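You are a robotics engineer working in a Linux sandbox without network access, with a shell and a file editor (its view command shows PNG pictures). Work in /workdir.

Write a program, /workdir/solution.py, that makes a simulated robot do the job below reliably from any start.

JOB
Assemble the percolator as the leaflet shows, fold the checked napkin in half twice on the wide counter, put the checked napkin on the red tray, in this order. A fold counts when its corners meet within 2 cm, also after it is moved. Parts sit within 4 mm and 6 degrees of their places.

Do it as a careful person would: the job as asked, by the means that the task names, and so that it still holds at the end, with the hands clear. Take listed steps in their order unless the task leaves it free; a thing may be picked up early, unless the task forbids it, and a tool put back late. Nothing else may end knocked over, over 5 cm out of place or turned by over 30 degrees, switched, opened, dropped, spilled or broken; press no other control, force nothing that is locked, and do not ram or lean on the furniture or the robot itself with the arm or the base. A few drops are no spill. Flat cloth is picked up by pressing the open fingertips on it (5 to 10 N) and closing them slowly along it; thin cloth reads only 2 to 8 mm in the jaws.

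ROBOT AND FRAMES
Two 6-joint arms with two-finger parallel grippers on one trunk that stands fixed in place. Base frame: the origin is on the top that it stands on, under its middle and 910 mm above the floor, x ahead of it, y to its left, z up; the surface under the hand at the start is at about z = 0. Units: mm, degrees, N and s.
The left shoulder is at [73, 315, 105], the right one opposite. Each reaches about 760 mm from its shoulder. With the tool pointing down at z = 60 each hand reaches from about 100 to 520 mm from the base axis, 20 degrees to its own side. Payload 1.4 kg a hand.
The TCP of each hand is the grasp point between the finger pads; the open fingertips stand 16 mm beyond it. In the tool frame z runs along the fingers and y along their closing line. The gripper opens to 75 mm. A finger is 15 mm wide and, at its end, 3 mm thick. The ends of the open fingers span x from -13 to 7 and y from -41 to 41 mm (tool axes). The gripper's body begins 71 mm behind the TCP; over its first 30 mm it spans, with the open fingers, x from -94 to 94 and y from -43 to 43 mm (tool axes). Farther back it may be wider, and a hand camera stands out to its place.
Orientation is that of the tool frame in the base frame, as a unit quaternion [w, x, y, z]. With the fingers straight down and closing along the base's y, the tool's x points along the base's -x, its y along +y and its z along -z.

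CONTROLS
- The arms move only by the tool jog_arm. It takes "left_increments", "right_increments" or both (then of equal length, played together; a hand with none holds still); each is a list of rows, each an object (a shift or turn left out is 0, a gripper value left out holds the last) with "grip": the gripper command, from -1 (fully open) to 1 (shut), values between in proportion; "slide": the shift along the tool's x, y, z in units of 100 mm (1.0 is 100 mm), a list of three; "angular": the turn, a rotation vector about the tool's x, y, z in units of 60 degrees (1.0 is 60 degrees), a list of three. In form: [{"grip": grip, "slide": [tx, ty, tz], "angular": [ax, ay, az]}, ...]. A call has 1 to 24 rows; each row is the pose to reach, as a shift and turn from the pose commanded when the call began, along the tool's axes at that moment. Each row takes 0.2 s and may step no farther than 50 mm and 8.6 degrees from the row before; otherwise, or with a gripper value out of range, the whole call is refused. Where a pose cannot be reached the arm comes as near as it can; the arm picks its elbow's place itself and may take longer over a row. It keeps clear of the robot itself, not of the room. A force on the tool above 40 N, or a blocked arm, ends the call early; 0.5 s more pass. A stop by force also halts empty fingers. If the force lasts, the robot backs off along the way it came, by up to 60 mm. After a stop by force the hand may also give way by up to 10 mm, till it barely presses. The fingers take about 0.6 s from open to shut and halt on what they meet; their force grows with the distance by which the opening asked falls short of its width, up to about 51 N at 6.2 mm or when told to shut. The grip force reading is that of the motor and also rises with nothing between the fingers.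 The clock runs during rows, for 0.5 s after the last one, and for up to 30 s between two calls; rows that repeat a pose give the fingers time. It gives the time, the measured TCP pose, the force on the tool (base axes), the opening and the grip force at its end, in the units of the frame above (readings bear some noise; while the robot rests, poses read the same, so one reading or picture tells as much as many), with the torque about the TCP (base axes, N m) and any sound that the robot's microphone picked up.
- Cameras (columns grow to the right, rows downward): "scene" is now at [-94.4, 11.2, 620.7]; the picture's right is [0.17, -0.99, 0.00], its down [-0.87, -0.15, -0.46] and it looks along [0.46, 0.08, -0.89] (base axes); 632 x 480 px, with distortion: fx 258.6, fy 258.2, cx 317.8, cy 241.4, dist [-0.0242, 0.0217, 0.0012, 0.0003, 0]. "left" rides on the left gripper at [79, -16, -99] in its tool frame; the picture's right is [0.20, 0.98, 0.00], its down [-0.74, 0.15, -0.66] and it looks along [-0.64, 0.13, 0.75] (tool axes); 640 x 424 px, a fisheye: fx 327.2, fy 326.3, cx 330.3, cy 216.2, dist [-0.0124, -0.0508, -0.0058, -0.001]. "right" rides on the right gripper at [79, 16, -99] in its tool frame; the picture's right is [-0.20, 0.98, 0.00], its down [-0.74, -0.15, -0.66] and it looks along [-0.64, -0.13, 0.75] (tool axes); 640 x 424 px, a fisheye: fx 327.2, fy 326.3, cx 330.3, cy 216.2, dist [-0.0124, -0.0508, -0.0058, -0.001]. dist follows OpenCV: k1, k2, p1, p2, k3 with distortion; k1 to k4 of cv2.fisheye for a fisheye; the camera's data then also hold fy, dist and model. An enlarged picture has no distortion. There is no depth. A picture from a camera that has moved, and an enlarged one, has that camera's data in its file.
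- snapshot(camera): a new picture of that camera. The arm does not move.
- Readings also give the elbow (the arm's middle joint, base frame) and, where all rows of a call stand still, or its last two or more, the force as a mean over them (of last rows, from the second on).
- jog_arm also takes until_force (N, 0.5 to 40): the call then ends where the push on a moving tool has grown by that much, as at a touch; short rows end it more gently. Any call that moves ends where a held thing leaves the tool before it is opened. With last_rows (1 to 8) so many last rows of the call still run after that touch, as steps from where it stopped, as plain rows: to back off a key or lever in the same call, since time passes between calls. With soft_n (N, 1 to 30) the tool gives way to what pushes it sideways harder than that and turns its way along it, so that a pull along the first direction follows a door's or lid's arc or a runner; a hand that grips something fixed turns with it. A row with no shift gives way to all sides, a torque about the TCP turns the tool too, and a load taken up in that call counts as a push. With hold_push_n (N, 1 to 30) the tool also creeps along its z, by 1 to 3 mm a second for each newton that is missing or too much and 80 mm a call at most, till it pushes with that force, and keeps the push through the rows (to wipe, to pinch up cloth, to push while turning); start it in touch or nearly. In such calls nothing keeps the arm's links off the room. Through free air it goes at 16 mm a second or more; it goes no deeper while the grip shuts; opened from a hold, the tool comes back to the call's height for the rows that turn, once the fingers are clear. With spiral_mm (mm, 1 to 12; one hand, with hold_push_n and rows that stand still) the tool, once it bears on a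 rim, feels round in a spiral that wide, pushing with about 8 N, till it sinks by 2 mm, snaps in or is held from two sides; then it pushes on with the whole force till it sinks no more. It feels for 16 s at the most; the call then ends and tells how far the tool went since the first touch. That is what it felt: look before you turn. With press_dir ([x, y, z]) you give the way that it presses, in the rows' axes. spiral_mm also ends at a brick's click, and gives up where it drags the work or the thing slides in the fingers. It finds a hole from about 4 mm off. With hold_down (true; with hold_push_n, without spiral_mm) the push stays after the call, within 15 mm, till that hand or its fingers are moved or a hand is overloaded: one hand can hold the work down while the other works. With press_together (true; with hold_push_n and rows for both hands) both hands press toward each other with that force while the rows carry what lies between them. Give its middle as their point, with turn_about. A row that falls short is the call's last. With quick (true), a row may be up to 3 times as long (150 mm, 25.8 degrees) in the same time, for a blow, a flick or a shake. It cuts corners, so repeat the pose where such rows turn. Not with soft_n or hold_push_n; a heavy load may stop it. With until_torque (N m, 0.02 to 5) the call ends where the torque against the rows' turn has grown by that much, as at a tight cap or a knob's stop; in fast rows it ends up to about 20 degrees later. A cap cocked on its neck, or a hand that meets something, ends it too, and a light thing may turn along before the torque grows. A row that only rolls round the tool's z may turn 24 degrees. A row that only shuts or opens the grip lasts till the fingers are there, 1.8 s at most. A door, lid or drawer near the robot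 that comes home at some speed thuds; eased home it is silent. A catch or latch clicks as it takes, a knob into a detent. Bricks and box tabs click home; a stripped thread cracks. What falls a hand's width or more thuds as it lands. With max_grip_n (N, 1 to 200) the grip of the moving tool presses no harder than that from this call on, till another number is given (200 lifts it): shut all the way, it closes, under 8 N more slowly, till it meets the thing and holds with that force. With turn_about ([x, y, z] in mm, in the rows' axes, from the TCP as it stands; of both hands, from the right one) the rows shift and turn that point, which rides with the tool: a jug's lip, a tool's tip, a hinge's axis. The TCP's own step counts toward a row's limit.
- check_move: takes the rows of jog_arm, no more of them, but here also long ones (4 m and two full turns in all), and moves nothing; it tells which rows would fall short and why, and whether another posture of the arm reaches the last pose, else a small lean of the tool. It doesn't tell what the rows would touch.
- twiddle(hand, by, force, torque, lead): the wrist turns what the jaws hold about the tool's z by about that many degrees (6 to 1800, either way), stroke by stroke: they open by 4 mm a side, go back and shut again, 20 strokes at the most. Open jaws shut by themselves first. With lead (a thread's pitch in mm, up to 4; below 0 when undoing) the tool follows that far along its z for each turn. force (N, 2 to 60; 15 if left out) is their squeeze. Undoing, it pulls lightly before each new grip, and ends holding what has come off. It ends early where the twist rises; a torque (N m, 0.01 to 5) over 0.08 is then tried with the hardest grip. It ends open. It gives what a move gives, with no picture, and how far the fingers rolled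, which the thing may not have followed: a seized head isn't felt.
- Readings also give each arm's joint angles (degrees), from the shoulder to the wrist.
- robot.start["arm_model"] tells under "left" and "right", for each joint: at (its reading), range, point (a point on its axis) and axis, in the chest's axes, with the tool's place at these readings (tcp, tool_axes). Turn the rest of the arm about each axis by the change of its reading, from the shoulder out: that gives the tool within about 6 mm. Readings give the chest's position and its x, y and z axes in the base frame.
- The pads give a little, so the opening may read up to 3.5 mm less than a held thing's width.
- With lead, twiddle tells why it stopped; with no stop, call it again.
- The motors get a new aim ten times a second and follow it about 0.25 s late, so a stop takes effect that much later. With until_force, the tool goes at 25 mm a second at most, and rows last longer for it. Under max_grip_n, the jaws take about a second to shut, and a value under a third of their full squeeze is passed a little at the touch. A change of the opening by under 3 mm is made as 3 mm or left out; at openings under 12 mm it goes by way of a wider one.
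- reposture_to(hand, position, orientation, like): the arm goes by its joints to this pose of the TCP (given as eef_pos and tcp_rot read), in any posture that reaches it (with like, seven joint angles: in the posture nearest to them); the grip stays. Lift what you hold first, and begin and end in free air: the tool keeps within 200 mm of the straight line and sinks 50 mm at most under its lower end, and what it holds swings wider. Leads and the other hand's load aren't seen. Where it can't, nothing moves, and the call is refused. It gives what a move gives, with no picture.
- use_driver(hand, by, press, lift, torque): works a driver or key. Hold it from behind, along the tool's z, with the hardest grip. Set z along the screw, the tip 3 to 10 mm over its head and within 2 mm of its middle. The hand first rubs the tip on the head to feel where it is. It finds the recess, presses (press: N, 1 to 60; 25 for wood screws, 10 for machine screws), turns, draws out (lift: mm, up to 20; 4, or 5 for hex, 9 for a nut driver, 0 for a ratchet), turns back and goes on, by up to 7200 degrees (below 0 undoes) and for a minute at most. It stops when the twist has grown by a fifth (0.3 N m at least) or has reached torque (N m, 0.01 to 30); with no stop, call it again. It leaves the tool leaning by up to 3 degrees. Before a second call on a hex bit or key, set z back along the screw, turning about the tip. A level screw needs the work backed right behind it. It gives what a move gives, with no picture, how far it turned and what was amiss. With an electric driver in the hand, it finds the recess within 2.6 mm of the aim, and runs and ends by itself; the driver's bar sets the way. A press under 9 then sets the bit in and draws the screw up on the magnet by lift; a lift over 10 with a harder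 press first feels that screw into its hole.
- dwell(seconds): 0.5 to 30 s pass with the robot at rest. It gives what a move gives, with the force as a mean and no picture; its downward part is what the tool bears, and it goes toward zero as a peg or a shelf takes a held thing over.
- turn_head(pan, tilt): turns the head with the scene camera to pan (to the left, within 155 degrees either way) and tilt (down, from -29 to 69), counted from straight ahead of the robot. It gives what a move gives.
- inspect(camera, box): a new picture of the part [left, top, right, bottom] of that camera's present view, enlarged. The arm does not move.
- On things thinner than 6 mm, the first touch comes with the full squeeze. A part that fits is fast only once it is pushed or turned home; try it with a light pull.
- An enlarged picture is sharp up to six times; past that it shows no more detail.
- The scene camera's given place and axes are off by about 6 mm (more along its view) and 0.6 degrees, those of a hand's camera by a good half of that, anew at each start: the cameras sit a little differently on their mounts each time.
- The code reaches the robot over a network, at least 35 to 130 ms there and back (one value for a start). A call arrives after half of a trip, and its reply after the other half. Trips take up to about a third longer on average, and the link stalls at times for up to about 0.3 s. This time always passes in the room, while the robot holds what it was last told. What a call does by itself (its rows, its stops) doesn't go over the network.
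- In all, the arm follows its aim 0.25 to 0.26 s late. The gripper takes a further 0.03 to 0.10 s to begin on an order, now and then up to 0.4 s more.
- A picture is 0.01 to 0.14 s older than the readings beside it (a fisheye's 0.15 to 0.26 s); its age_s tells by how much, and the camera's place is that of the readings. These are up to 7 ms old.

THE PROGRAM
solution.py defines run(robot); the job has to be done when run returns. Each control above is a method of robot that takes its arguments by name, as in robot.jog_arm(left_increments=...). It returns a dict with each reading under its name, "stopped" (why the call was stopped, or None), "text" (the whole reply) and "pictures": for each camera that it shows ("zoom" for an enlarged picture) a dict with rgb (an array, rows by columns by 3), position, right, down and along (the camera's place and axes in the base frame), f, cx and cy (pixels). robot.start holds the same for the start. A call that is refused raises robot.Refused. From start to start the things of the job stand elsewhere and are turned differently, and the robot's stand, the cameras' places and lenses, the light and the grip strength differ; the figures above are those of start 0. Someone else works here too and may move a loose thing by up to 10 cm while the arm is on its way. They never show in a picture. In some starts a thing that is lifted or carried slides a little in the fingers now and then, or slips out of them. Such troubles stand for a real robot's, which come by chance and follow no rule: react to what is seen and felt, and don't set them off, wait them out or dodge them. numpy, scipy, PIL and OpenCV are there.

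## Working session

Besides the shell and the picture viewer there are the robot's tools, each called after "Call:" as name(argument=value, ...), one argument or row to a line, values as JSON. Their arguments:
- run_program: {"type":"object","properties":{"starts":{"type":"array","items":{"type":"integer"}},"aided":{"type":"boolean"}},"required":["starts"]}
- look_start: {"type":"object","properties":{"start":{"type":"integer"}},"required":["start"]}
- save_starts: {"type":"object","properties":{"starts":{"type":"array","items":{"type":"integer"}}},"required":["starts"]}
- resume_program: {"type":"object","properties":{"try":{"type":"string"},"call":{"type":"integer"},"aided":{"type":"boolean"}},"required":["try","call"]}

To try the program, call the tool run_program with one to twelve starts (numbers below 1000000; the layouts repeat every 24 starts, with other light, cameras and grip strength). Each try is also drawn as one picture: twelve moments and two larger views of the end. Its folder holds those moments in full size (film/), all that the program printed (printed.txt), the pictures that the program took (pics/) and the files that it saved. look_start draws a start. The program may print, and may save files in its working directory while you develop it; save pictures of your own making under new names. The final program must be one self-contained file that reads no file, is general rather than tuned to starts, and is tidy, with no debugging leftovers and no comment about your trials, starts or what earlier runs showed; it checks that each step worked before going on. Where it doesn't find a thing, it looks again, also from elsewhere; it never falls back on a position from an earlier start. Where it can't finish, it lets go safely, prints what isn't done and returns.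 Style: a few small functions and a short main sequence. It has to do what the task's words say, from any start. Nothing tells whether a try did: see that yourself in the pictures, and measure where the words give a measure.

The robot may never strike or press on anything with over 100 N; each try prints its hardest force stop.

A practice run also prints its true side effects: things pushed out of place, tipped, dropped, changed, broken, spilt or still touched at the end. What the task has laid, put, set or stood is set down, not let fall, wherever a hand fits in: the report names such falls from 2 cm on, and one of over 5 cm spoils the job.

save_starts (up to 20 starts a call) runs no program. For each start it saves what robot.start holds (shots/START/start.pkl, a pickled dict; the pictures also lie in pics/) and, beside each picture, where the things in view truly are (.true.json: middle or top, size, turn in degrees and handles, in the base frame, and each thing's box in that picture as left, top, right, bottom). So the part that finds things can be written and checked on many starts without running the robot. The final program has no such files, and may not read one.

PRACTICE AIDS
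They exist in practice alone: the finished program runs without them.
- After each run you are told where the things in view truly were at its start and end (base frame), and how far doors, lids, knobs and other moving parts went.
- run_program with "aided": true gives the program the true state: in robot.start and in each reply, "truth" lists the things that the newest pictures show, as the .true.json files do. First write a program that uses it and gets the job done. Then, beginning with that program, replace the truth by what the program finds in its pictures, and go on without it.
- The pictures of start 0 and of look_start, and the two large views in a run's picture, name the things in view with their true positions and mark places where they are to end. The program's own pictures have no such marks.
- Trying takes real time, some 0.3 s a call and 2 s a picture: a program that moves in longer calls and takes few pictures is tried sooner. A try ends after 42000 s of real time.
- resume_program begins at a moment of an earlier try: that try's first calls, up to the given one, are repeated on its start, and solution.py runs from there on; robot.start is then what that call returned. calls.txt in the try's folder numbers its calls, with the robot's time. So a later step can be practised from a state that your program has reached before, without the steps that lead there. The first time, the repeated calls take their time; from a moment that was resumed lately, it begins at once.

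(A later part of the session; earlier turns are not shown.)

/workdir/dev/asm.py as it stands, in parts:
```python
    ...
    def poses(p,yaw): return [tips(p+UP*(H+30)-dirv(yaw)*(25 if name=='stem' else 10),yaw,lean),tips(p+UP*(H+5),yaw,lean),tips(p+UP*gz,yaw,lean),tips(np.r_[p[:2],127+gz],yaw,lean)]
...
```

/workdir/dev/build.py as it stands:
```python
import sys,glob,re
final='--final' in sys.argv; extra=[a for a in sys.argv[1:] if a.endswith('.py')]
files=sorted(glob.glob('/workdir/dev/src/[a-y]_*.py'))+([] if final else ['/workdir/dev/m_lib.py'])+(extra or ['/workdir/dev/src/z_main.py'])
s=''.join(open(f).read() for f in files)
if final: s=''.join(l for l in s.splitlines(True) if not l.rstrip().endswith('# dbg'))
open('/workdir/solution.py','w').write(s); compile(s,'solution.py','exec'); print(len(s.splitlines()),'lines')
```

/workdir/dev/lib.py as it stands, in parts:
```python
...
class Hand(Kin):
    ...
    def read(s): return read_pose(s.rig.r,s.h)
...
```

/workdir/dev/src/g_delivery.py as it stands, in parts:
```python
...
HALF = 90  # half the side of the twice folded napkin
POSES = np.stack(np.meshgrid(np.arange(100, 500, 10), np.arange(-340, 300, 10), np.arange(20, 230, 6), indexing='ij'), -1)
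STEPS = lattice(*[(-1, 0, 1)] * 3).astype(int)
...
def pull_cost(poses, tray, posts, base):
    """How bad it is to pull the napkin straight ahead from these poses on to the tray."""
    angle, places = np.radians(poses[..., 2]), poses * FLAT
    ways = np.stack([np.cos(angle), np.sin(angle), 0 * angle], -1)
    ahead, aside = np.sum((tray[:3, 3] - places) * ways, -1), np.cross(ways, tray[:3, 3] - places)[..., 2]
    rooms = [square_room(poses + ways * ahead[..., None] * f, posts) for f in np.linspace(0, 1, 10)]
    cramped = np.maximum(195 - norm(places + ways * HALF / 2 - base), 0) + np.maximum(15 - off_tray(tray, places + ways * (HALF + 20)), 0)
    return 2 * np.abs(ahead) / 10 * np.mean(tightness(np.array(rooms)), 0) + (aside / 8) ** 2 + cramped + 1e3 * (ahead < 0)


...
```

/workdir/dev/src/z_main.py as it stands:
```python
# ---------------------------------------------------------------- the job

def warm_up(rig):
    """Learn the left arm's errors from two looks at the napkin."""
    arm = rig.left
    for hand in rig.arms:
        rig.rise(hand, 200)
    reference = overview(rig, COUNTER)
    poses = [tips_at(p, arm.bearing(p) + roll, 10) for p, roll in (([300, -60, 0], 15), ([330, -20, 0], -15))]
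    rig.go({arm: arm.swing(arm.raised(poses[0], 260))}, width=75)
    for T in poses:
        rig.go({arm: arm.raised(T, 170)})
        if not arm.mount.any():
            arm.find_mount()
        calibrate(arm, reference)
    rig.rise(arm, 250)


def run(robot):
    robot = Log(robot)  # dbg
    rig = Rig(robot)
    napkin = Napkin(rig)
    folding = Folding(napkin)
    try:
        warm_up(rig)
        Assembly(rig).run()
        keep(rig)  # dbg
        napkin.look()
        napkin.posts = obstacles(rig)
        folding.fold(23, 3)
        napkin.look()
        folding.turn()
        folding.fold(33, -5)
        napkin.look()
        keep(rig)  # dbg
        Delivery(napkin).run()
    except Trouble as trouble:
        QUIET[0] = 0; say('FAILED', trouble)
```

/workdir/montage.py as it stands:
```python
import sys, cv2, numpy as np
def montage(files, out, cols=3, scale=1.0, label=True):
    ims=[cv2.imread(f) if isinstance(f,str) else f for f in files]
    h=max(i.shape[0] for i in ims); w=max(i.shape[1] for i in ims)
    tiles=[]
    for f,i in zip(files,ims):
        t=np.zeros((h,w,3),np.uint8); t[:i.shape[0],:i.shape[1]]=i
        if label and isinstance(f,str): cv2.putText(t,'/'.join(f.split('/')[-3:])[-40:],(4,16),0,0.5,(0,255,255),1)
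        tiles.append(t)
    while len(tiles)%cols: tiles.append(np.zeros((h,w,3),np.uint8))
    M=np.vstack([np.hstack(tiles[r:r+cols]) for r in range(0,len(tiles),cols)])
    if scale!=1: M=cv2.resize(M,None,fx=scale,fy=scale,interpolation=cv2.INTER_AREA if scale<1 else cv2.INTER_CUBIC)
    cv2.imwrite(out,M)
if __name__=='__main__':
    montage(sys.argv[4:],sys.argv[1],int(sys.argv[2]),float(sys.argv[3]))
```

```bash
cd /workdir && cat dev/src/e_cloth_vision.py dev/m_lib.py see.sh dev/off.py
```

```text
# ---------------------------------------------------------------- seeing the napkin

Layers = namedtuple('Layers', 'grid cloth counter checks')


def disk(radius):
    return cv2.getStructuringElement(cv2.MORPH_ELLIPSE, (2 * round(radius) + 1,) * 2)


def layers(view, grid):
    """On a level grid: where the checked cloth shows, where the green counter does, and the checks' contrast."""
    res = grid[1, 0, 0] - grid[0, 0, 0]
    image = view.top_down(grid)
    seen = np.isfinite(image).all(-1)
    r, g, b = np.moveaxis(np.nan_to_num(image) + 4, -1, 0)
    counter, yellow = (r < 0.7 * g) & (b < 1.1 * g) & seen, (g - b) / (g + b)
    dots = (yellow > 0.2) & (r > 0.9 * g) & (r < 1.7 * g) & (g > 50) & seen
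    level = blur(g * dots, 20 / res) / (blur(dots, 20 / res) + 1e-6)
    cloth = (cv2.dilate(dots.astype(np.uint8), disk(12 / res)) > 0) & ~counter & (g > 0.7 * level) & seen
    share = blur(cloth, 12 / res) + 1e-6
    checks = (yellow - blur(yellow * cloth, 12 / res) / share) * cloth
    return Layers(grid, cloth, counter, checks / np.sqrt(blur(checks ** 2, 12 / res) / share + 1e-3))


COUNTER = plane((90, -480), (640, 90), 1, 2)


def overview(rig, grid):
    """The layers as the scene camera shows them, with the hands out of its way."""
    rig.park()
    view = rig.scene(grid[[0, -1], 0, 0], grid[0, [0, -1], 1])
    cv2.imwrite(f's{rig.robot.n:03d}_look.jpg', cv2.resize(view.rgb[..., ::-1].astype(np.uint8), (632, 480)))  # dbg
    return layers(view, grid)


def calibrate(arm, reference, sigma=0.5):
    """Match the hand camera's picture of the napkin to the scene camera's, and learn the arm's errors from it."""
    view, move = arm.look(), np.zeros(6)
    start, H = view.pose, arm.sensitivity(view.eye)
    prior = np.linalg.inv(H @ (arm.cov + DRIFT) @ H.T + np.diag([1, 1, 1, .005, .005, .005]) ** 2)
    for scale in np.repeat((7, 4, 2, 1), 5):
        seen, rays = layers(view, reference.grid), reference.grid - view.eye
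        known, both = (seen.cloth | seen.counter) & (reference.cloth | reference.counter), seen.cloth & reference.cloth
        terms = [(3 * seen.cloth, 3 * reference.cloth, known), (seen.checks, reference.checks, both)]
        A, b = prior.copy(), -prior @ move
        for mine, theirs, mask in terms[:2 if scale <= 2 else 1]:
            mine, theirs = (blur(image * mask, scale) / (blur(mask, scale) + 1e-3) for image in (mine, theirs))
            (gx, gy), error, d = np.array(np.gradient((mine + theirs) / 2, 2))[:, mask], (mine - theirs)[mask], rays[mask]
            slope = np.c_[gx, gy, -(gx * d[:, 0] + gy * d[:, 1]) / d[:, 2]]
            J = np.c_[slope, np.cross(d, slope)]
            weighted = J.T * 0.5 / scale ** 2 / ((norm(d) / 200) ** 2 + 0.5) / (1 + (error / 0.7) ** 2)
            A, b = A + weighted @ J, b + weighted @ error
        move = move + np.linalg.solve(A, b)
        view.pose = nudge(start, move)
    match = np.corrcoef(seen.checks[both], reference.checks[both])[0, 1] if both.sum() > 200 else 0
    fits = match > 0.45 and np.mean((seen.cloth == reference.cloth)[known]) > 0.95
    if not fits or match < .6: say('cal', arm.side[0], (move * [1, 1, 1, 57, 57, 57]).round(), match, np.mean((seen.cloth == reference.cloth)[known]))  # dbg
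    if fits:
        arm.learn(start[:3, 3], move, np.array([1, 1, 1, .01, .01, .01]) * sigma)
    return fits


def silhouette(seen):
    """The points on the rim of the largest piece of cloth."""
    mask = cv2.morphologyEx(seen.cloth.astype(np.uint8), cv2.MORPH_OPEN, disk(1))
    rims = cv2.findContours(mask, cv2.RETR_EXTERNAL, cv2.CHAIN_APPROX_NONE)[0]
    rim = max(rims, key=cv2.contourArea, default=[])
    if len(rim) < 150:
        raise Trouble('the napkin is not in sight')
    return seen.grid[rim[:, 0, 1], rim[:, 0, 0]] * FLAT


def corners_of(rim):
    """The near left, near right, far right and far left corner of a roughly oblong rim."""
    box = np.c_[cv2.boxPoints(cv2.minAreaRect(rim[:, :2].astype(np.float32))), np.zeros(4)]
    yaw, corners = (heading(box[1] - box[0]) + 45) % 90 - 45, []
    for angle in (135, 225, 315, 45):
        reach = rim @ towards(yaw + angle)
        corners.append(rim[reach > reach.max() - 2].mean(0) + 2 * towards(yaw + angle))
    return np.array(corners)


MAST = np.array([40.0, 0.0, 0.0])


def obstacles(rig):
    """Posts (place, radius, top) that stand for the pot, its knob, handle and spout, the mast and the microwave."""
    pot, view = find_pot(rig)
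    ways = circle([0, 0, 0], 1, 72)
    ring = view.top_down(np.array([pot + r * ways + UP * z for r, z in ((55, 100), (65, 100), (75, 95), (75, 80))])) + 4
    black = (ring.max(-1) < 0.6 * np.nanmedian(ring.max(-1))) & (ring[..., 0] > 0.5 * ring[..., 1])
    handle = ways[np.argmax(black.mean(0) + 0.2 * ways @ unit(pot - view.eye))]
    grid = plane((200, -700), (600, -350), 0, 2)
    red, green, _ = np.moveaxis(np.nan_to_num(rig.scene((200, 600), (-700, -350)).top_down(grid)), -1, 0)
    level = np.log(blur(np.maximum(green - red, 0), 1) + 8)
    front = grid[0, 3 + np.clip(level[:, 6:] - level[:, :-6], 0, 1).mean(0).argmax(), 1]
    return [(pot, 44, 118), (pot, 10, 150), (pot + 65 * handle, 15, 110), (pot - 50 * handle, 10, 118),
            (MAST, 30, 600), (np.array([330, front + 45 - 5000, 0]), 5000, 300)]


def nap(rig):
    t = [t for t in rig.robot.truth if t['name'] == 'checked napkin']
    return (np.array(t[0]['own_corners']), {k: v for k, v in t[0].items() if k not in ('name', 'own_corners', 'box')}) if t else (None, None)
def start_no(): return int(os.getcwd().split('start')[-1].split('_')[0])
def variant(): return start_no() // 24
def shot(rig, tag, full=False):
    v = rig.scene((110, 600), (-460, 60)); C, t = nap(rig)
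    if tag != 'x': cv2.imwrite(f's{rig.robot.n:03d}_{tag}.jpg', cv2.resize(v.rgb[..., ::-1].astype(np.uint8), (632, 480)))
    if C is not None and tag == 'look': say(tag, str(C.astype(int).tolist()).replace(' ', ''), norm(C - np.roll(C, -1, 0)).round(), norm(C[:2] - C[2:]).round(), 'z', t['top_z'], '#', rig.robot.n)
    return v
def hand(arm, tag):
    cv2.imwrite(f's{arm.rig.robot.n:03d}_{tag}.jpg', arm.look().rgb[..., ::-1].astype(np.uint8))
def keep(rig): pickle.dump(([(a.offsets, a.bias, a.mount, a.cov) for a in rig.arms], dict(rig.robot.start)), open(f'/workdir/dev/cal_{start_no()}.pkl', 'wb'))
def resume(robot):
    cal, start = pickle.load(open(f'/workdir/dev/cal_{start_no()}.pkl', 'rb')); log = Log(robot); now = log.start; log.start = start; rig = Rig(log)
    for a, c in zip(rig.arms, cal): a.offsets, a.bias, a.mount, a.cov = c; a.update(now)
    return rig
def close(arm, tag):
    v = arm.look(apply(arm.pose, lattice((-30, 50), (-60, 60), (-10, 20)))); cv2.imwrite(f's{arm.rig.robot.n:03d}_{tag}.jpg', cv2.resize(v.rgb[..., ::-1].astype(np.uint8), (632, 480)))
def run_no(): return int(os.path.basename(os.getcwd().split('_start')[0]))
def report(N):
    C, t = nap(N.rig)
    if C is None: say('look', N.middle[:2].round(), N.sides.round(), '#', N.rig.robot.n); return
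    D = norm(C[:, None] - C); f = N.forward; rel = (C - C.mean(0)) @ np.c_[f, np.cross(UP, f)]
    say('look', N.middle[:2].round(), round(heading(f)), N.sides.round(), 'gaps', *[round(d) for d in D[np.triu_indices(4, 1)] if d < 200], str(rel.round().astype(int).tolist()).replace(' ', '') if D.max() < 200 else str(np.round((C[np.argsort(C[:, 2])[::-1]][[0]] * 0 + C[[2, 3] if D[1, 2] < 200 else [1, 3]] - C[[1, 0] if D[1, 2] < 200 else [0, 2]]) @ np.c_[f, np.cross(UP, f)]).astype(int).tolist()).replace(' ', '') * int(np.sort(D[0])[1] < 200), 'z', round(t['top_z']), '#', N.rig.robot.n)
    return C
#!/bin/bash
# see.sh COLS SCALE [run glob] : montage of s*.jpg of the newest run(s) + out.txt
n=$(ls runs | tail -1 | cut -c1-3); g=${3:-$n}
for d in runs/${g}*; do echo "== $d"; cut -c1-${W:-170} $d/out.txt | grep -v -E "${V:-^$}"; done
python3 montage.py pics/m.png $1 $2 $(ls runs/${g}*/s[0-9]*.jpg | grep -E "${P:-.}")
import sys,pickle,types,importlib.util; sys.path.insert(0,'/workdir/dev')
import numpy as np
from layouts import layout
spec=importlib.util.spec_from_file_location('S','/workdir/solution.py'); S=importlib.util.module_from_spec(spec); spec.loader.exec_module(S)
def rig(s): return S.Rig(types.SimpleNamespace(start=pickle.load(open(f'/workdir/shots/{s}/start.pkl','rb'))))
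```

View /workdir/pics/m.png

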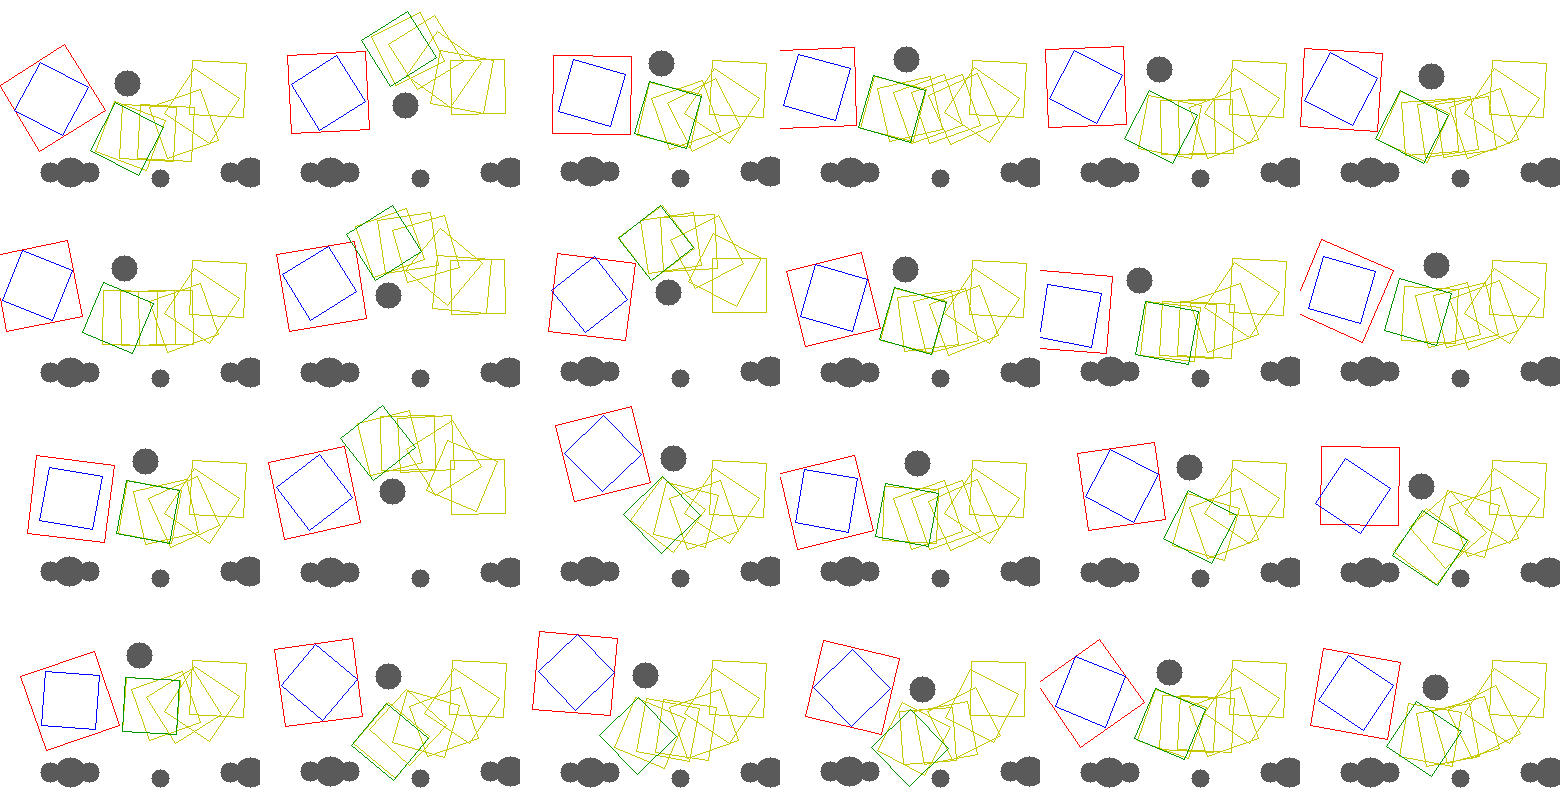

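```bash
cd /workdir && cat dev/src/d_assembly.py
```

```text
# ---------------------------------------------------------------- the percolator

CARRY = 127  # height of a carried part's foot
TRIALS = [(0, 0), (-2, 0), (2, 0), (-4, 0), (4, 0), (0, 2), (0, -2), (-6, 0), (6, 0)]  # offsets for feeling the way in


class Assembly:
    """Puts the parts into the pot with the left hand, steered by its camera."""

    def __init__(self, rig):
        self.rig, self.arm, self.todo = rig, rig.left, list(PARTS)
        self.pot, self.stem_offset, self.hold, self.missed = None, np.zeros(3), None, []

    def sight(self, view, part, p, span):
        """The place of a standing part; the size at which it shows corrects the hand's height."""
        if part is SPRING and span < 5:
            place = locate(view, part, p, 12, 0.4)
        else:
            place = locate(view, part, p, span, 1.5, 10 if span > 20 else 3)
        say(' sight', part.name, None if place is None else place - p, SCORE[0])  # dbg
        if place is None:
            return None
        before = self.arm.pose
        if part is not SPRING:
            self.arm.learn_height(place, p[2], 1)
        change = self.arm.pose @ inv(before)
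        view.pose = change @ view.pose
        return at_height(apply(change, place), p[2])

    def grasp_poses(self, part, p, yaw, lean):
        """Hovering, just above the part, gripping it, and lifted."""
        back = towards(yaw) * (25 if part is STEM else 10)
        points = p + UP * (part.height + 30) - back, p + UP * (part.height + 5), p + UP * max(part.grip, 5)
        return [tips_at(point, yaw, lean) for point in (*points, at_height(p, CARRY + part.grip))]

    def choose_grasp(self, part, p):
        """The yaw and lean that leave the hand most room, and with which it also reaches over the pot."""
        arm, over, options = self.arm, at_height(self.pot, CARRY + part.grip + 8), []
        least = next((a for a in range(18, 45) if arm.solve(tips_at(over, arm.bearing(over), a))[1] > 4), 45)
        for lean in (least, least + 6, least + 12):
            for roll in range(-120, 121, 15):
                poses = self.grasp_poses(part, p, arm.bearing(p) + roll, lean)
                room = min(arm.clearance(T, [(self.pot, 48, 118)])[0] for T in poses)
                options.append((min(room, 12) - 0.03 * abs(roll) - (lean - least), arm.bearing(p) + roll, lean))
            if max(options)[0] > 0:
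                break
        say(part.name, 'grasp', np.array(max(options)), arm.bearing(p))  # dbg
        if max(options)[0] < -25:
            raise Trouble(f'there is no room to grip the {part.name}')
        return max(options)[1:]

    def pick(self, part):
        rig, arm = self.rig, self.arm
        rig.park()
        if self.pot is None:
            self.pot = find_pot(rig)[0]
        view = rig.scene((110, 620), (90, 640), (0, 20))
        ruled_out = [p for p in self.missed if sum(norm(p - q) < 8 for q in self.missed) > 1]
        p = survey(view, find_tray(view), self.todo, ruled_out)[part]
        say(part.name, p, truth(rig, part.name))  # dbg
        self.missed.append(p)
        yaw, lean = self.choose_grasp(part, p)
        rig.go({arm: arm.swing(shift(self.grasp_poses(part, p, yaw, lean)[0], UP * 40))}, width=part.opening)
        for stage, span in enumerate((30, 6, 4)):
            rig.go({arm: self.grasp_poses(part, p, yaw, lean)[stage]}, step=25)
            if stage == 2 and part is SPRING:
                rig.touch(arm, p[2])
            p = self.sight(arm.look(envelope(part, p, span + 4)), part, p, span)
            if p is None:
                raise Trouble(f'the {part.name} is not where it was seen')
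        _, _, grasp, lifted = self.grasp_poses(part, p, yaw, lean)
        if norm((arm.tip - p)[:2]) > 1.5:
            rig.settle({arm: grasp}, 1.2)
        hold = inv(arm.pose) @ rigid(about_z(yaw), p)
        hold[1, 3] = 0
        rig.jaws(arm, 0, 0)
        say(' tip err', arm.tip - p - UP * part.grip, 'width', arm.width)  # dbg
        if not 3 < arm.width < 28:
            raise Trouble(f'the {part.name} was not gripped')
        self.hold, self.missed = hold, []
        rig.go({arm: line(arm.pose, lifted, 40)}, step=25)

    @property
    def foot(self):
        return (self.arm.pose @ self.hold)[:3, 3]

    def held_at(self, p):
        """The hand's pose that stands the held part upright at p."""
        return rigid(about_z(self.arm.bearing(self.pot)), p) @ inv(self.hold)

    def watch(self, part, span, trust):
        """Take a picture of the held part over the pot and update the places of both."""
        arm = self.arm
        view = arm.look(np.vstack([envelope(POT, self.pot, span + 3), envelope(part, self.foot, 6)]))
        if part is not SPRING:
            before, tilt = arm.pose @ self.hold, 0.03 if part in (STEM, STRAINER) else 0
            (near, score), (slid, slid_score) = refine(view, part, before, 4, tilt), best_fit(view, part, before, 12, 1.5, 10, tilt)
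            say('  held', gap(before, near) * [1, 1, 1, 57, 57, 57], score, slid_score); dump(view, part, near, score)  # dbg
            if slid_score > max(score + 0.15, FOUND):
                say('  SLID', gap(before, slid) * [1, 1, 1, 57, 57, 57]); dump(view, part, slid, slid_score)  # dbg
                self.hold = inv(arm.pose) @ slid
            elif score > FOUND:
                self.hold = inv(arm.pose) @ nudge(before, gap(before, near) * trust)
        view.hide(apply(arm.pose @ self.hold, envelope(part, np.zeros(3), 1.5, part.body)))
        pot = self.sight(view, POT, self.pot, span)
        if pot is None:
            self.pot = None
            raise Trouble('the pot is not where it was seen')
        self.pot = pot

    def align(self, part, offset):
        """Bring the held part just over its way in."""
        low = part.entry + (14 if part is LID else 4)
        for look, z in enumerate((low + 7, low, low, low)):
            self.rig.go({self.arm: self.held_at(at_height(self.pot + offset, z))}, step=25)
            self.watch(part, 5, 1 / (look + 2))
            say('  err', self.foot - self.pot - offset, 'true', truth(self.rig, part.name, 'percolator'))  # dbg
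            if z == low and norm((self.foot - self.pot - offset)[:2]) < 0.8:
                break

    def threaded(self):
        """Whether the stem's tip stands out of the held spring."""
        self.rig.go({self.arm: self.held_at(at_height(self.foot, 84))}, step=10)
        view = self.arm.look(envelope(STEM_TIP, at_height(self.foot, 92), 22, 20))
        tip = locate(view, STEM_TIP, self.foot * FLAT, 15, 0.5)
        say('  threaded', None if tip is None else tip - self.foot, SCORE[0])  # dbg
        return tip is not None and norm((tip - self.foot)[:2]) < 7

    def insert(self, part):
        rig, arm = self.rig, self.arm
        if self.pot is None:
            rig.park()
            self.pot = find_pot(rig)[0]
        rig.go({arm: arm.swing(self.held_at(at_height(self.pot, CARRY + 8)))}, step=25)
        self.watch(part, 30, 1)
        for trial in TRIALS:
            offset = self.stem_offset * (part is not LID) + about_z(arm.bearing(self.pot)) @ np.r_[trial, 0]
            self.align(part, offset)
            rig.clicked = False
            rig.push(arm, 3, 8 if part is LID else 5)
            say('  entry', trial, self.foot - self.pot)  # dbg
            if self.seat(part, offset):
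                return
            rig.go({arm: line(arm.pose, self.held_at(at_height(self.foot, part.entry + 10)), 10)}, step=10)
        raise Trouble(f'the {part.name} does not go in')

    def seat(self, part, offset):
        """Take the held part from its way in down to its seat; False if it is stuck or beside its way."""
        rig, arm = self.rig, self.arm
        if part is LID:
            for force in (12, 20, 28, 30):
                if not rig.clicked:
                    rig.push(arm, force, 4)
                    say('  lid', force, self.foot - self.pot, rig.clicked)  # dbg
            return rig.clicked
        if self.foot[2] > part.entry - 4.5 or (part is SPRING and not self.threaded()):
            return False
        if part is not DISC:
            goal = self.held_at(at_height(self.pot + offset, part.seat + 1))
            rig.go({arm: line(arm.pose, goal, 10)}, step=10)
        if part is not SPRING:
            rig.push(arm, 3, 6)
        say('  seat', self.foot - self.pot)  # dbg
        return self.foot[2] < part.seat + (12 if part is SPRING else 5)

    def release(self, part):
        rig, arm = self.rig, self.arm
        rig.jaws(arm, *[arm.width + 11] * 2)
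        self.hold = None
        rig.go({arm: line(arm.pose, shift(arm.pose, UP * ((170 if part is LID else 140) - arm.tip[2])), 20)}, step=25)
        rig.jaws(arm, 70)

    def is_seated(self, part):
        """Look whether the part sits in its place, and where the stem's tip stands."""
        view = self.arm.look(envelope(POT, self.pot, 14))
        say('  after', truth(self.rig, part.name, 'percolator'))  # dbg
        pot = self.sight(view, POT, self.pot, 8)
        self.pot = self.pot if pot is None else pot
        if part in (STEM, SPRING, STRAINER):
            tip = locate(view, STEM_TIP, self.pot, 4, 0.5)
            say('  tip', None if tip is None else tip - self.pot, SCORE[0], truth(self.rig, 'pump stem', 'percolator'))  # dbg
            if tip is not None:
                self.stem_offset = tip - self.pot
            if part is not STRAINER:
                return tip is not None
        seen = locate(view, part, at_height(self.pot, part.seat), 4, 1, 3)
        say('  seen', None if seen is None else seen - self.pot, SCORE[0])  # dbg
        return seen is not None

    def fit(self, part):
        """Pick the part up, unless it is held already, and put it in its place."""
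        rig, arm = self.rig, self.arm
        if arm.width < 3 or self.hold is None:
            self.hold = None
            rig.jaws(arm, part.opening)
            rig.rise(arm, 150)
            self.pick(part)
        else:
            rig.rise(arm, CARRY + part.grip + 8)
        self.insert(part)
        self.release(part)

    def run(self):
        QUIET[0] = 1  # dbg
        for part in PARTS:
            attempt(self.fit, part, tries=6)
            if not (part is LID or self.is_seated(part) or self.is_seated(part)):  # the lid has clicked
                raise Trouble(f'the {part.name} is not in its place')
            self.todo.remove(part)
        self.rig.rise(self.arm, 200)
        QUIET[0] = 0; self.rig.park(); self.rig.scene((200, 500), (0, 250)); say('ASM', *[truth(self.rig, p.name, 'percolator') for p in PARTS], self.rig.robot.t)  # dbg


def truth(rig, name, base=None):  # dbg
    def one(n):  # dbg
        t = [t for t in rig.robot.truth if (t['name'] == n if n == 'percolator' else t['name'].endswith(n)) and 'centre' in t]  # dbg
        if not t: return np.full(4, np.nan)  # dbg
        t = t[0]; c = at_height(t['centre'], t['foot_top_z'][0])  # dbg
        return np.r_[c + 9.5 * towards(t['yaw']) * (n == 'percolator'), t['tilt']]  # dbg
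    return (one(name) - (one(base) if base else 0)) if rig.robot.truth else ''  # dbg
TRUTH = [[]]  # dbg
class Log:  # dbg
    def __init__(s, robot): s.r, s.start, s.Refused, s.truth, s.n, s.t = robot, robot.start, robot.Refused, robot.start.get('truth', []), 0, 0  # dbg
    def __getattr__(s, n):  # dbg
        def g(**kw):  # dbg
            r = getattr(s.r, n)(**kw); s.n += 1; s.t = r.get('t', s.t)  # dbg
            if r.get('pictures'): s.truth = TRUTH[0] = r.get('truth', [])  # dbg
            return r  # dbg
        return g  # dbg
```

```bash
cd /workdir && python3 - <<'E'
import re
p='dev/src/g_delivery.py'; s=open(p).read()
s=s.replace("np.arange(100, 500, 10), np.arange(-340, 300, 10)","np.arange(100, 410, 10), np.arange(-340, 300, 10)")
s=s.replace("+ cramped + 1e3 * (ahead < 0)","+ cramped + 1e3 * ((ahead < 0) | (poses[..., 2] > 100))")
open(p,'w').write(s)
E
python3 dev/build.py && python3 /tmp/ln.py | tr '|' '\n' | sed -n '2p;8p;9p;14p'
```

```text
1332 lines
 1 40 [130. 100.  50.] -17 pull 283 -16 14 0.4 
 7 38 [140. 110.  56.] 7 pull 295 -48 13 0.4 
 8 33 [160.  90.  56.] -1 pull 252 -9 22 0.4 
 13 37 [150. 110.  56.] 10 pull 297 -9 21 0.4 
```

Call:
run_program(
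  starts=[2,4,9,12],
  aided=true,
)

```text
start 2: the program ran to its end; ended at 203 s after 197 calls; force stops 0; side effects: none; picture: runs/047_start2/film.png
truly, at the start (base frame, mm): percolator middle [431.0, 58.0, 58.0], turned 157.0 degrees; pump stem middle [255.0, 235.0, 56.0], turned 179.0 degrees; coil spring middle [320.0, 289.0, 12.0], turned 179.0 degrees; coffee strainer middle [381.0, 226.0, 22.0], turned 179.0 degrees; spreader disc middle [383.0, 358.0, 10.0], turned 179.0 degrees; percolator lid middle [259.0, 353.0, 24.0], turned 179.0 degrees; checked napkin middle [412.0, -269.0, 0.0], its own corners [[240.0, -87.0, 1.0], [234.0, -430.0, 1.0], [575.0, -442.0, 1.0], [582.0, -100.0, 1.0]], 100% lying open; wide counter top [400.0, 20.0, 0.0], turned -90.0 degrees; red tray top [316.0, 294.0, 4.0], turned 179.0 degrees; red tray middle [316.0, 294.0, 6.0], turned 179.0 degrees; microwave door middle [481.0, -543.0, 144.0], turned to 0.0 degrees (shut 0.0, open 100.0); microwave time dial middle [236.0, -518.0, 149.0], turned to 0.0 degrees (shut 0.0, open 330.0); microwave stop button middle [258.0, -527.0, 47.0], slid to -0.0 (shut 0.0, open 2.0); microwave start button middle [214.0, -527.0, 47.0], slid to -0.0 (shut 0.0, open 2.0); percolator leaflet middle [741.0, 104.0, 133.0], turned -89.0 degrees; splint basket middle [630.0, 630.0, 43.0], turned -180.0 degrees
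truly, at the end (base frame, mm): percolator middle [432.0, 57.0, 58.0], turned 157.0 degrees; coffee strainer middle [426.0, 60.0, 82.0], turned 159.0 degrees; percolator lid middle [423.0, 61.0, 129.0], turned 101.0 degrees; checked napkin middle [412.0, -269.0, 0.0], its own corners [[240.0, -87.0, 1.0], [234.0, -430.0, 1.0], [575.0, -442.0, 1.0], [582.0, -100.0, 1.0]], 100% lying open; wide counter top [400.0, 20.0, 0.0], turned -90.0 degrees; red tray top [316.0, 294.0, 4.0], turned 179.0 degrees; microwave time dial middle [236.0, -518.0, 149.0], turned to 0.0 degrees (shut 0.0, open 330.0); microwave door middle [481.0, -543.0, 144.0], turned to 0.0 degrees (shut 0.0, open 100.0); red tray middle [316.0, 294.0, 6.0], turned 179.0 degrees; microwave stop button middle [258.0, -527.0, 47.0], slid to -0.0 (shut 0.0, open 2.0); microwave start button middle [214.0, -527.0, 47.0], slid to -0.0 (shut 0.0, open 2.0); glass dish middle [425.0, -728.0, 296.0], turned 180.0 degrees
truly, parts that move: microwave door turns from 0 (shut) to 100 (open) degrees: 0 at the start, 0 to 0 on the way, 0 at the end; microwave time dial turns from 0 (shut) to 330 (open) degrees: 0 at the start, 0 to 0 on the way, 0 at the end; microwave stop button slides from 0 (shut) to 2 (open) mm: -0 at the start, -0 to -0 on the way, -0 at the end; microwave start button slides from 0 (shut) to 2 (open) mm: -0 at the start, -0 to -0 on the way, -0 at the end; microwave turntable turns from 0 (shut) to 90 (open) degrees: 0 at the start, 0 to 0 on the way, 0 at the end

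start 4: the program ran to its end; ended at 215 s after 198 calls; force stops 1, the hardest at 40 N; side effects: none; picture: runs/047_start4/film.png
truly, at the start (base frame, mm): percolator middle [410.0, 139.0, 58.0], turned -155.0 degrees; pump stem middle [406.0, 322.0, 56.0], turned -88.0 degrees; coil spring middle [348.0, 385.0, 12.0], turned -88.0 degrees; coffee strainer middle [408.0, 449.0, 22.0], turned -88.0 degrees; spreader disc middle [276.0, 445.0, 10.0], turned -88.0 degrees; percolator lid middle [288.0, 321.0, 24.0], turned -88.0 degrees; checked napkin middle [375.0, -202.0, 0.0], its own corners [[186.0, -38.0, 1.0], [214.0, -380.0, 1.0], [555.0, -359.0, 1.0], [527.0, -17.0, 1.0]], 100% lying open; wide counter top [400.0, 20.0, 0.0], turned -90.0 degrees; red tray top [344.0, 381.0, 4.0], turned -88.0 degrees; red tray middle [344.0, 381.0, 6.0], turned -88.0 degrees; microwave door middle [481.0, -543.0, 144.0], turned to 0.0 degrees (shut 0.0, open 100.0); orange t-shirt middle [195.0, 744.0, 2.0], its own corners (two of the hem, then the upper outer ends) [[362.0, 975.0, 2.0], [29.0, 975.0, 2.0], [-57.0, 629.0, 3.0], [447.0, 629.0, 3.0]], the middle of its top edge [195.0, 541.0, 2.0], 100% lying open; microwave time dial middle [236.0, -518.0, 149.0], turned to 0.0 degrees (shut 0.0, open 330.0); microwave stop button middle [258.0, -527.0, 47.0], slid to -0.0 (shut 0.0, open 2.0); microwave start button middle [214.0, -527.0, 47.0], slid to -0.0 (shut 0.0, open 2.0); microwave turntable middle [472.0, -713.0, 49.0], turned to 0.0 degrees (shut 0.0, open 90.0)
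truly, at the end (base frame, mm): percolator middle [408.0, 142.0, 58.0], turned -160.0 degrees; percolator lid middle [399.0, 138.0, 129.0], turned -121.0 degrees; checked napkin middle [375.0, -202.0, 0.0], its own corners [[186.0, -38.0, 1.0], [214.0, -380.0, 1.0], [555.0, -359.0, 1.0], [527.0, -17.0, 1.0]], 100% lying open; wide counter top [400.0, 20.0, 0.0], turned -90.0 degrees; red tray top [344.0, 380.0, 4.0], turned -88.0 degrees; microwave time dial middle [236.0, -518.0, 149.0], turned to 0.0 degrees (shut 0.0, open 330.0); red tray middle [344.0, 380.0, 6.0], turned -88.0 degrees; microwave door middle [481.0, -543.0, 144.0], turned to 0.0 degrees (shut 0.0, open 100.0); microwave stop button middle [258.0, -527.0, 47.0], slid to -0.0 (shut 0.0, open 2.0); microwave start button middle [214.0, -527.0, 47.0], slid to -0.0 (shut 0.0, open 2.0)
truly, parts that move: microwave door turns from 0 (shut) to 100 (open) degrees: 0 at the start, 0 to 0 on the way, 0 at the end; microwave time dial turns from 0 (shut) to 330 (open) degrees: 0 at the start, 0 to 0 on the way, 0 at the end; microwave stop button slides from 0 (shut) to 2 (open) mm: -0 at the start, -0 to -0 on the way, -0 at the end; microwave start button slides from 0 (shut) to 2 (open) mm: -0 at the start, -0 to -0 on the way, -0 at the end; microwave turntable turns from 0 (shut) to 90 (open) degrees: 0 at the start, 0 to 0 on the way, 0 at the end
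Trying again: stopped in row 9 (left hand): the held thing left the tool; the commanded pose is now the measured one
Trying again: stopped in row 1 (left hand): the force on the tool passed its limit at 40 N (the readings are from after the stop); the commanded pose is now the measured one
Trying again: the pot is not where it was seen
Trying again: the pot is not in sight
Trying again: the pot is not in sight
Trying again: the pot is not in sight

start 9: the program ran to its end; ended at 211 s after 192 calls; force stops 0; side effects: none; picture: runs/047_start9/film.png
truly, at the start (base frame, mm): percolator middle [412.0, 113.0, 58.0], turned 174.0 degrees; pump stem middle [229.0, 399.0, 56.0], turned 104.0 degrees; coil spring middle [299.0, 351.0, 12.0], turned 104.0 degrees; coffee strainer middle [253.0, 276.0, 22.0], turned 104.0 degrees; spreader disc middle [381.0, 307.0, 10.0], turned 104.0 degrees; percolator lid middle [344.0, 426.0, 24.0], turned 104.0 degrees; checked napkin middle [390.0, -178.0, 0.0], its own corners [[193.0, -23.0, 1.0], [237.0, -364.0, 1.0], [577.0, -326.0, 1.0], [533.0, 14.0, 1.0]], 100% lying open; wide counter top [400.0, 70.0, 0.0], turned -90.0 degrees; red tray top [301.0, 355.0, 4.0], turned 104.0 degrees; microwave door middle [481.0, -493.0, 144.0], turned to 0.0 degrees (shut 0.0, open 100.0); red tray middle [301.0, 355.0, 6.0], turned 104.0 degrees; microwave time dial middle [236.0, -468.0, 149.0], turned to 0.0 degrees (shut 0.0, open 330.0); microwave stop button middle [258.0, -477.0, 47.0], slid to -0.0 (shut 0.0, open 2.0); microwave start button middle [214.0, -477.0, 47.0], slid to -0.0 (shut 0.0, open 2.0); orange t-shirt middle [195.0, 794.0, 2.0], its own corners (two of the hem, then the upper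 outer ends) [[362.0, 1025.0, 2.0], [29.0, 1025.0, 2.0], [-57.0, 679.0, 3.0], [447.0, 679.0, 3.0]], the middle of its top edge [195.0, 591.0, 2.0], 100% lying open; microwave turntable middle [472.0, -663.0, 49.0], turned to 0.0 degrees (shut 0.0, open 90.0)
truly, at the end (base frame, mm): percolator middle [410.0, 112.0, 58.0], turned 175.0 degrees; percolator lid middle [401.0, 113.0, 129.0], turned 52.0 degrees; checked napkin middle [390.0, -178.0, 0.0], its own corners [[193.0, -23.0, 1.0], [237.0, -364.0, 1.0], [577.0, -326.0, 1.0], [533.0, 14.0, 1.0]], 100% lying open; wide counter top [400.0, 70.0, 0.0], turned -90.0 degrees; red tray top [301.0, 355.0, 4.0], turned 104.0 degrees; microwave time dial middle [236.0, -468.0, 149.0], turned to 0.0 degrees (shut 0.0, open 330.0); microwave door middle [481.0, -493.0, 144.0], turned to 0.0 degrees (shut 0.0, open 100.0); red tray middle [301.0, 355.0, 6.0], turned 104.0 degrees; microwave stop button middle [258.0, -477.0, 47.0], slid to -0.0 (shut 0.0, open 2.0); microwave start button middle [214.0, -477.0, 47.0], slid to -0.0 (shut 0.0, open 2.0); glass dish middle [425.0, -678.0, 296.0], turned 180.0 degrees
truly, parts that move: microwave door turns from 0 (shut) to 100 (open) degrees: 0 at the start, 0 to 0 on the way, 0 at the end; microwave time dial turns from 0 (shut) to 330 (open) degrees: 0 at the start, 0 to 0 on the way, 0 at the end; microwave stop button slides from 0 (shut) to 2 (open) mm: -0 at the start, -0 to -0 on the way, -0 at the end; microwave start button slides from 0 (shut) to 2 (open) mm: -0 at the start, -0 to -0 on the way, -0 at the end; microwave turntable turns from 0 (shut) to 90 (open) degrees: 0 at the start, 0 to 0 on the way, 0 at the end
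Trying again: the pump stem is not where it was seen
Trying again: the spring was not gripped

start 12: the program ran to its end; ended at 328 s after 273 calls; force stops 0; side effects: perc lid is still touched; picture: runs/047_start12/film.png
truly, at the start (base frame, mm): percolator middle [433.0, 56.0, 58.0], turned -111.0 degrees; pump stem middle [369.0, 349.0, 56.0], turned -7.0 degrees; coil spring middle [298.0, 301.0, 12.0], turned -7.0 degrees; coffee strainer middle [244.0, 371.0, 22.0], turned -7.0 degrees; spreader disc middle [228.0, 240.0, 10.0], turned -7.0 degrees; percolator lid middle [352.0, 232.0, 24.0], turned -7.0 degrees; checked napkin middle [359.0, -247.0, 0.0], its own corners [[177.0, -76.0, 1.0], [191.0, -419.0, 1.0], [532.0, -411.0, 1.0], [518.0, -68.0, 1.0]], 100% lying open; wide counter top [400.0, -30.0, 0.0], turned -90.0 degrees; red tray top [302.0, 297.0, 4.0], turned -7.0 degrees; red tray middle [302.0, 297.0, 6.0], turned -7.0 degrees; microwave door middle [481.0, -593.0, 144.0], turned to 0.0 degrees (shut 0.0, open 100.0); microwave time dial middle [236.0, -568.0, 149.0], turned to 0.0 degrees (shut 0.0, open 330.0); microwave stop button middle [258.0, -577.0, 47.0], slid to -0.0 (shut 0.0, open 2.0); microwave start button middle [214.0, -577.0, 47.0], slid to -0.0 (shut 0.0, open 2.0); splint basket middle [630.0, 580.0, 43.0], turned -180.0 degrees; percolator leaflet middle [723.0, 89.0, 133.0], turned -81.0 degrees
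truly, at the end (base frame, mm): percolator middle [421.0, 90.0, 58.0], turned -113.0 degrees; percolator lid middle [417.0, 81.0, 130.0], turned -23.0 degrees; checked napkin middle [359.0, -247.0, 0.0], its own corners [[177.0, -76.0, 1.0], [191.0, -419.0, 1.0], [532.0, -411.0, 1.0], [518.0, -68.0, 1.0]], 100% lying open; wide counter top [400.0, -30.0, 0.0], turned -90.0 degrees; red tray top [301.0, 297.0, 4.0], turned -7.0 degrees; red tray middle [301.0, 297.0, 6.0], turned -7.0 degrees; percolator leaflet middle [723.0, 89.0, 133.0], turned -81.0 degrees; microwave time dial middle [236.0, -568.0, 149.0], turned to 0.0 degrees (shut 0.0, open 330.0); microwave door middle [481.0, -593.0, 144.0], turned to 0.0 degrees (shut 0.0, open 100.0); microwave stop button middle [258.0, -577.0, 47.0], slid to -0.0 (shut 0.0, open 2.0); microwave start button middle [214.0, -577.0, 47.0], slid to -0.0 (shut 0.0, open 2.0)
truly, parts that move: microwave door turns from 0 (shut) to 100 (open) degrees: 0 at the start, 0 to 0 on the way, 0 at the end; microwave time dial turns from 0 (shut) to 330 (open) degrees: 0 at the start, 0 to 0 on the way, 0 at the end; microwave stop button slides from 0 (shut) to 2 (open) mm: -0 at the start, -0 to -0 on the way, -0 at the end; microwave start button slides from 0 (shut) to 2 (open) mm: -0 at the start, -0 to -0 on the way, -0 at the end
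Trying again: the pot is not where it was seen
Trying again: the pot is not where it was seen
Trying again: the pot is not where it was seen
Trying again: the pot is not where it was seen
Trying again: the pot is not where it was seen
```

```bash
cd /workdir && for s in 2 4 9 12; do echo == $s; cut -c1-200 runs/047_start$s/out.txt; tail -8 runs/047_start$s/asm.txt | cut -c1-200; done
```

```text
== 2
mount left [-3.4 -3.8 0.7] 0.22
ASM [1.7 0.3 4. 0. ] [ 3.7 -0.7 48. 0. ] [ 2.7 -0.7 64. 0. ] [ 2.7 -0.7 100. 0. ] [ -0.3 0.3 109. 0. ] 203.10
look [ 414. -266.] -2 [343. 340.] gaps z 3 # 196
FAILED the pot is not in sight
held [-0.4 -0.1 -0.6 0. 0. 0. ] 0.46 0.46
sight pot [ 0.2 -0.4 1.1] 0.65
err [ 1. -0.3 125.9] true [ -1.3 0.3 127. 0. ]
entry (0, 0) [ 1.5 -1. 108.6]
lid 12 [ 1.8 -1. 108. ] False
lid 20 [ 2.8 -1.7 105.9] False
NOTE None ['heard: snap']
lid 28 [ 3.5 -2.7 103.5] True
== 4
mount left [-0.1 -2.1 -4.7] 0.17
FAILED the pot is not in sight
TROUBLE fit stopped in row 1 (left hand): the force on the tool passed its limit at 40 N (the readings are from after the stop); the commanded pose is now the measured one
held [-1.8 1.7 0.8 0. 0. 0. ] 0.04 0.28
sight pot None 0.38
TROUBLE fit the pot is not where it was seen
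TROUBLE fit the pot is not in sight
TROUBLE fit the pot is not in sight
TROUBLE fit the pot is not in sight
TROUBLE fit the pot is not in sight
== 9
mount left [4.8 1.5 1.5] 0.18
ASM [ 0.5 -1.8 4. 0. ] [ 1.5 -2.8 48. 0. ] [ 0.5 -1.8 64. 0. ] [ 0.5 -1.8 100. 0. ] [ 0.5 0.2 109. 0. ] 210.80
look [ 383. -172.] 7 [345. 342.] gaps z 3 # 191
FAILED the pot is not in sight
err [ 0.6 -0.7 127.2] true [ 0.5 -0.8 124. 1. ]
held [-0. 0. -0.2 0. 0. 0. ] 0.58 0.58
sight pot [ 0.8 -0.3 -0.9] 0.66
err [ -0.4 0.1 130. ] true [ 0.5 -0.8 126. 1. ]
entry (0, 0) [ -1.5 -1.1 113.1]
lid 12 [ -1. -1.7 111.9] False
NOTE None ['heard: snap']
lid 20 [ -0.2 -1.7 110.2] True
== 12
mount left [ 1.1 2.6 -2.3] 0.11
FAILED the pot is not where it was seen
lid 28 [ 3.9 -5.4 108.3] False
lid 30 [ 10.9 -9.1 107.4] False
held [-0. 0. 0.4 0. 0. 0. ] 0.41 0.41
sight pot [ 2.3 -2.8 -1.1] 0.68
err [ 10. -5. 112.3] true [ 7.2 -5.1 111. 4. ]
held [-0.2 0.3 0.4 0. 0. 0. ] 0.36 0.31
sight pot None 0.18
TROUBLE fit the pot is not where it was seen
```

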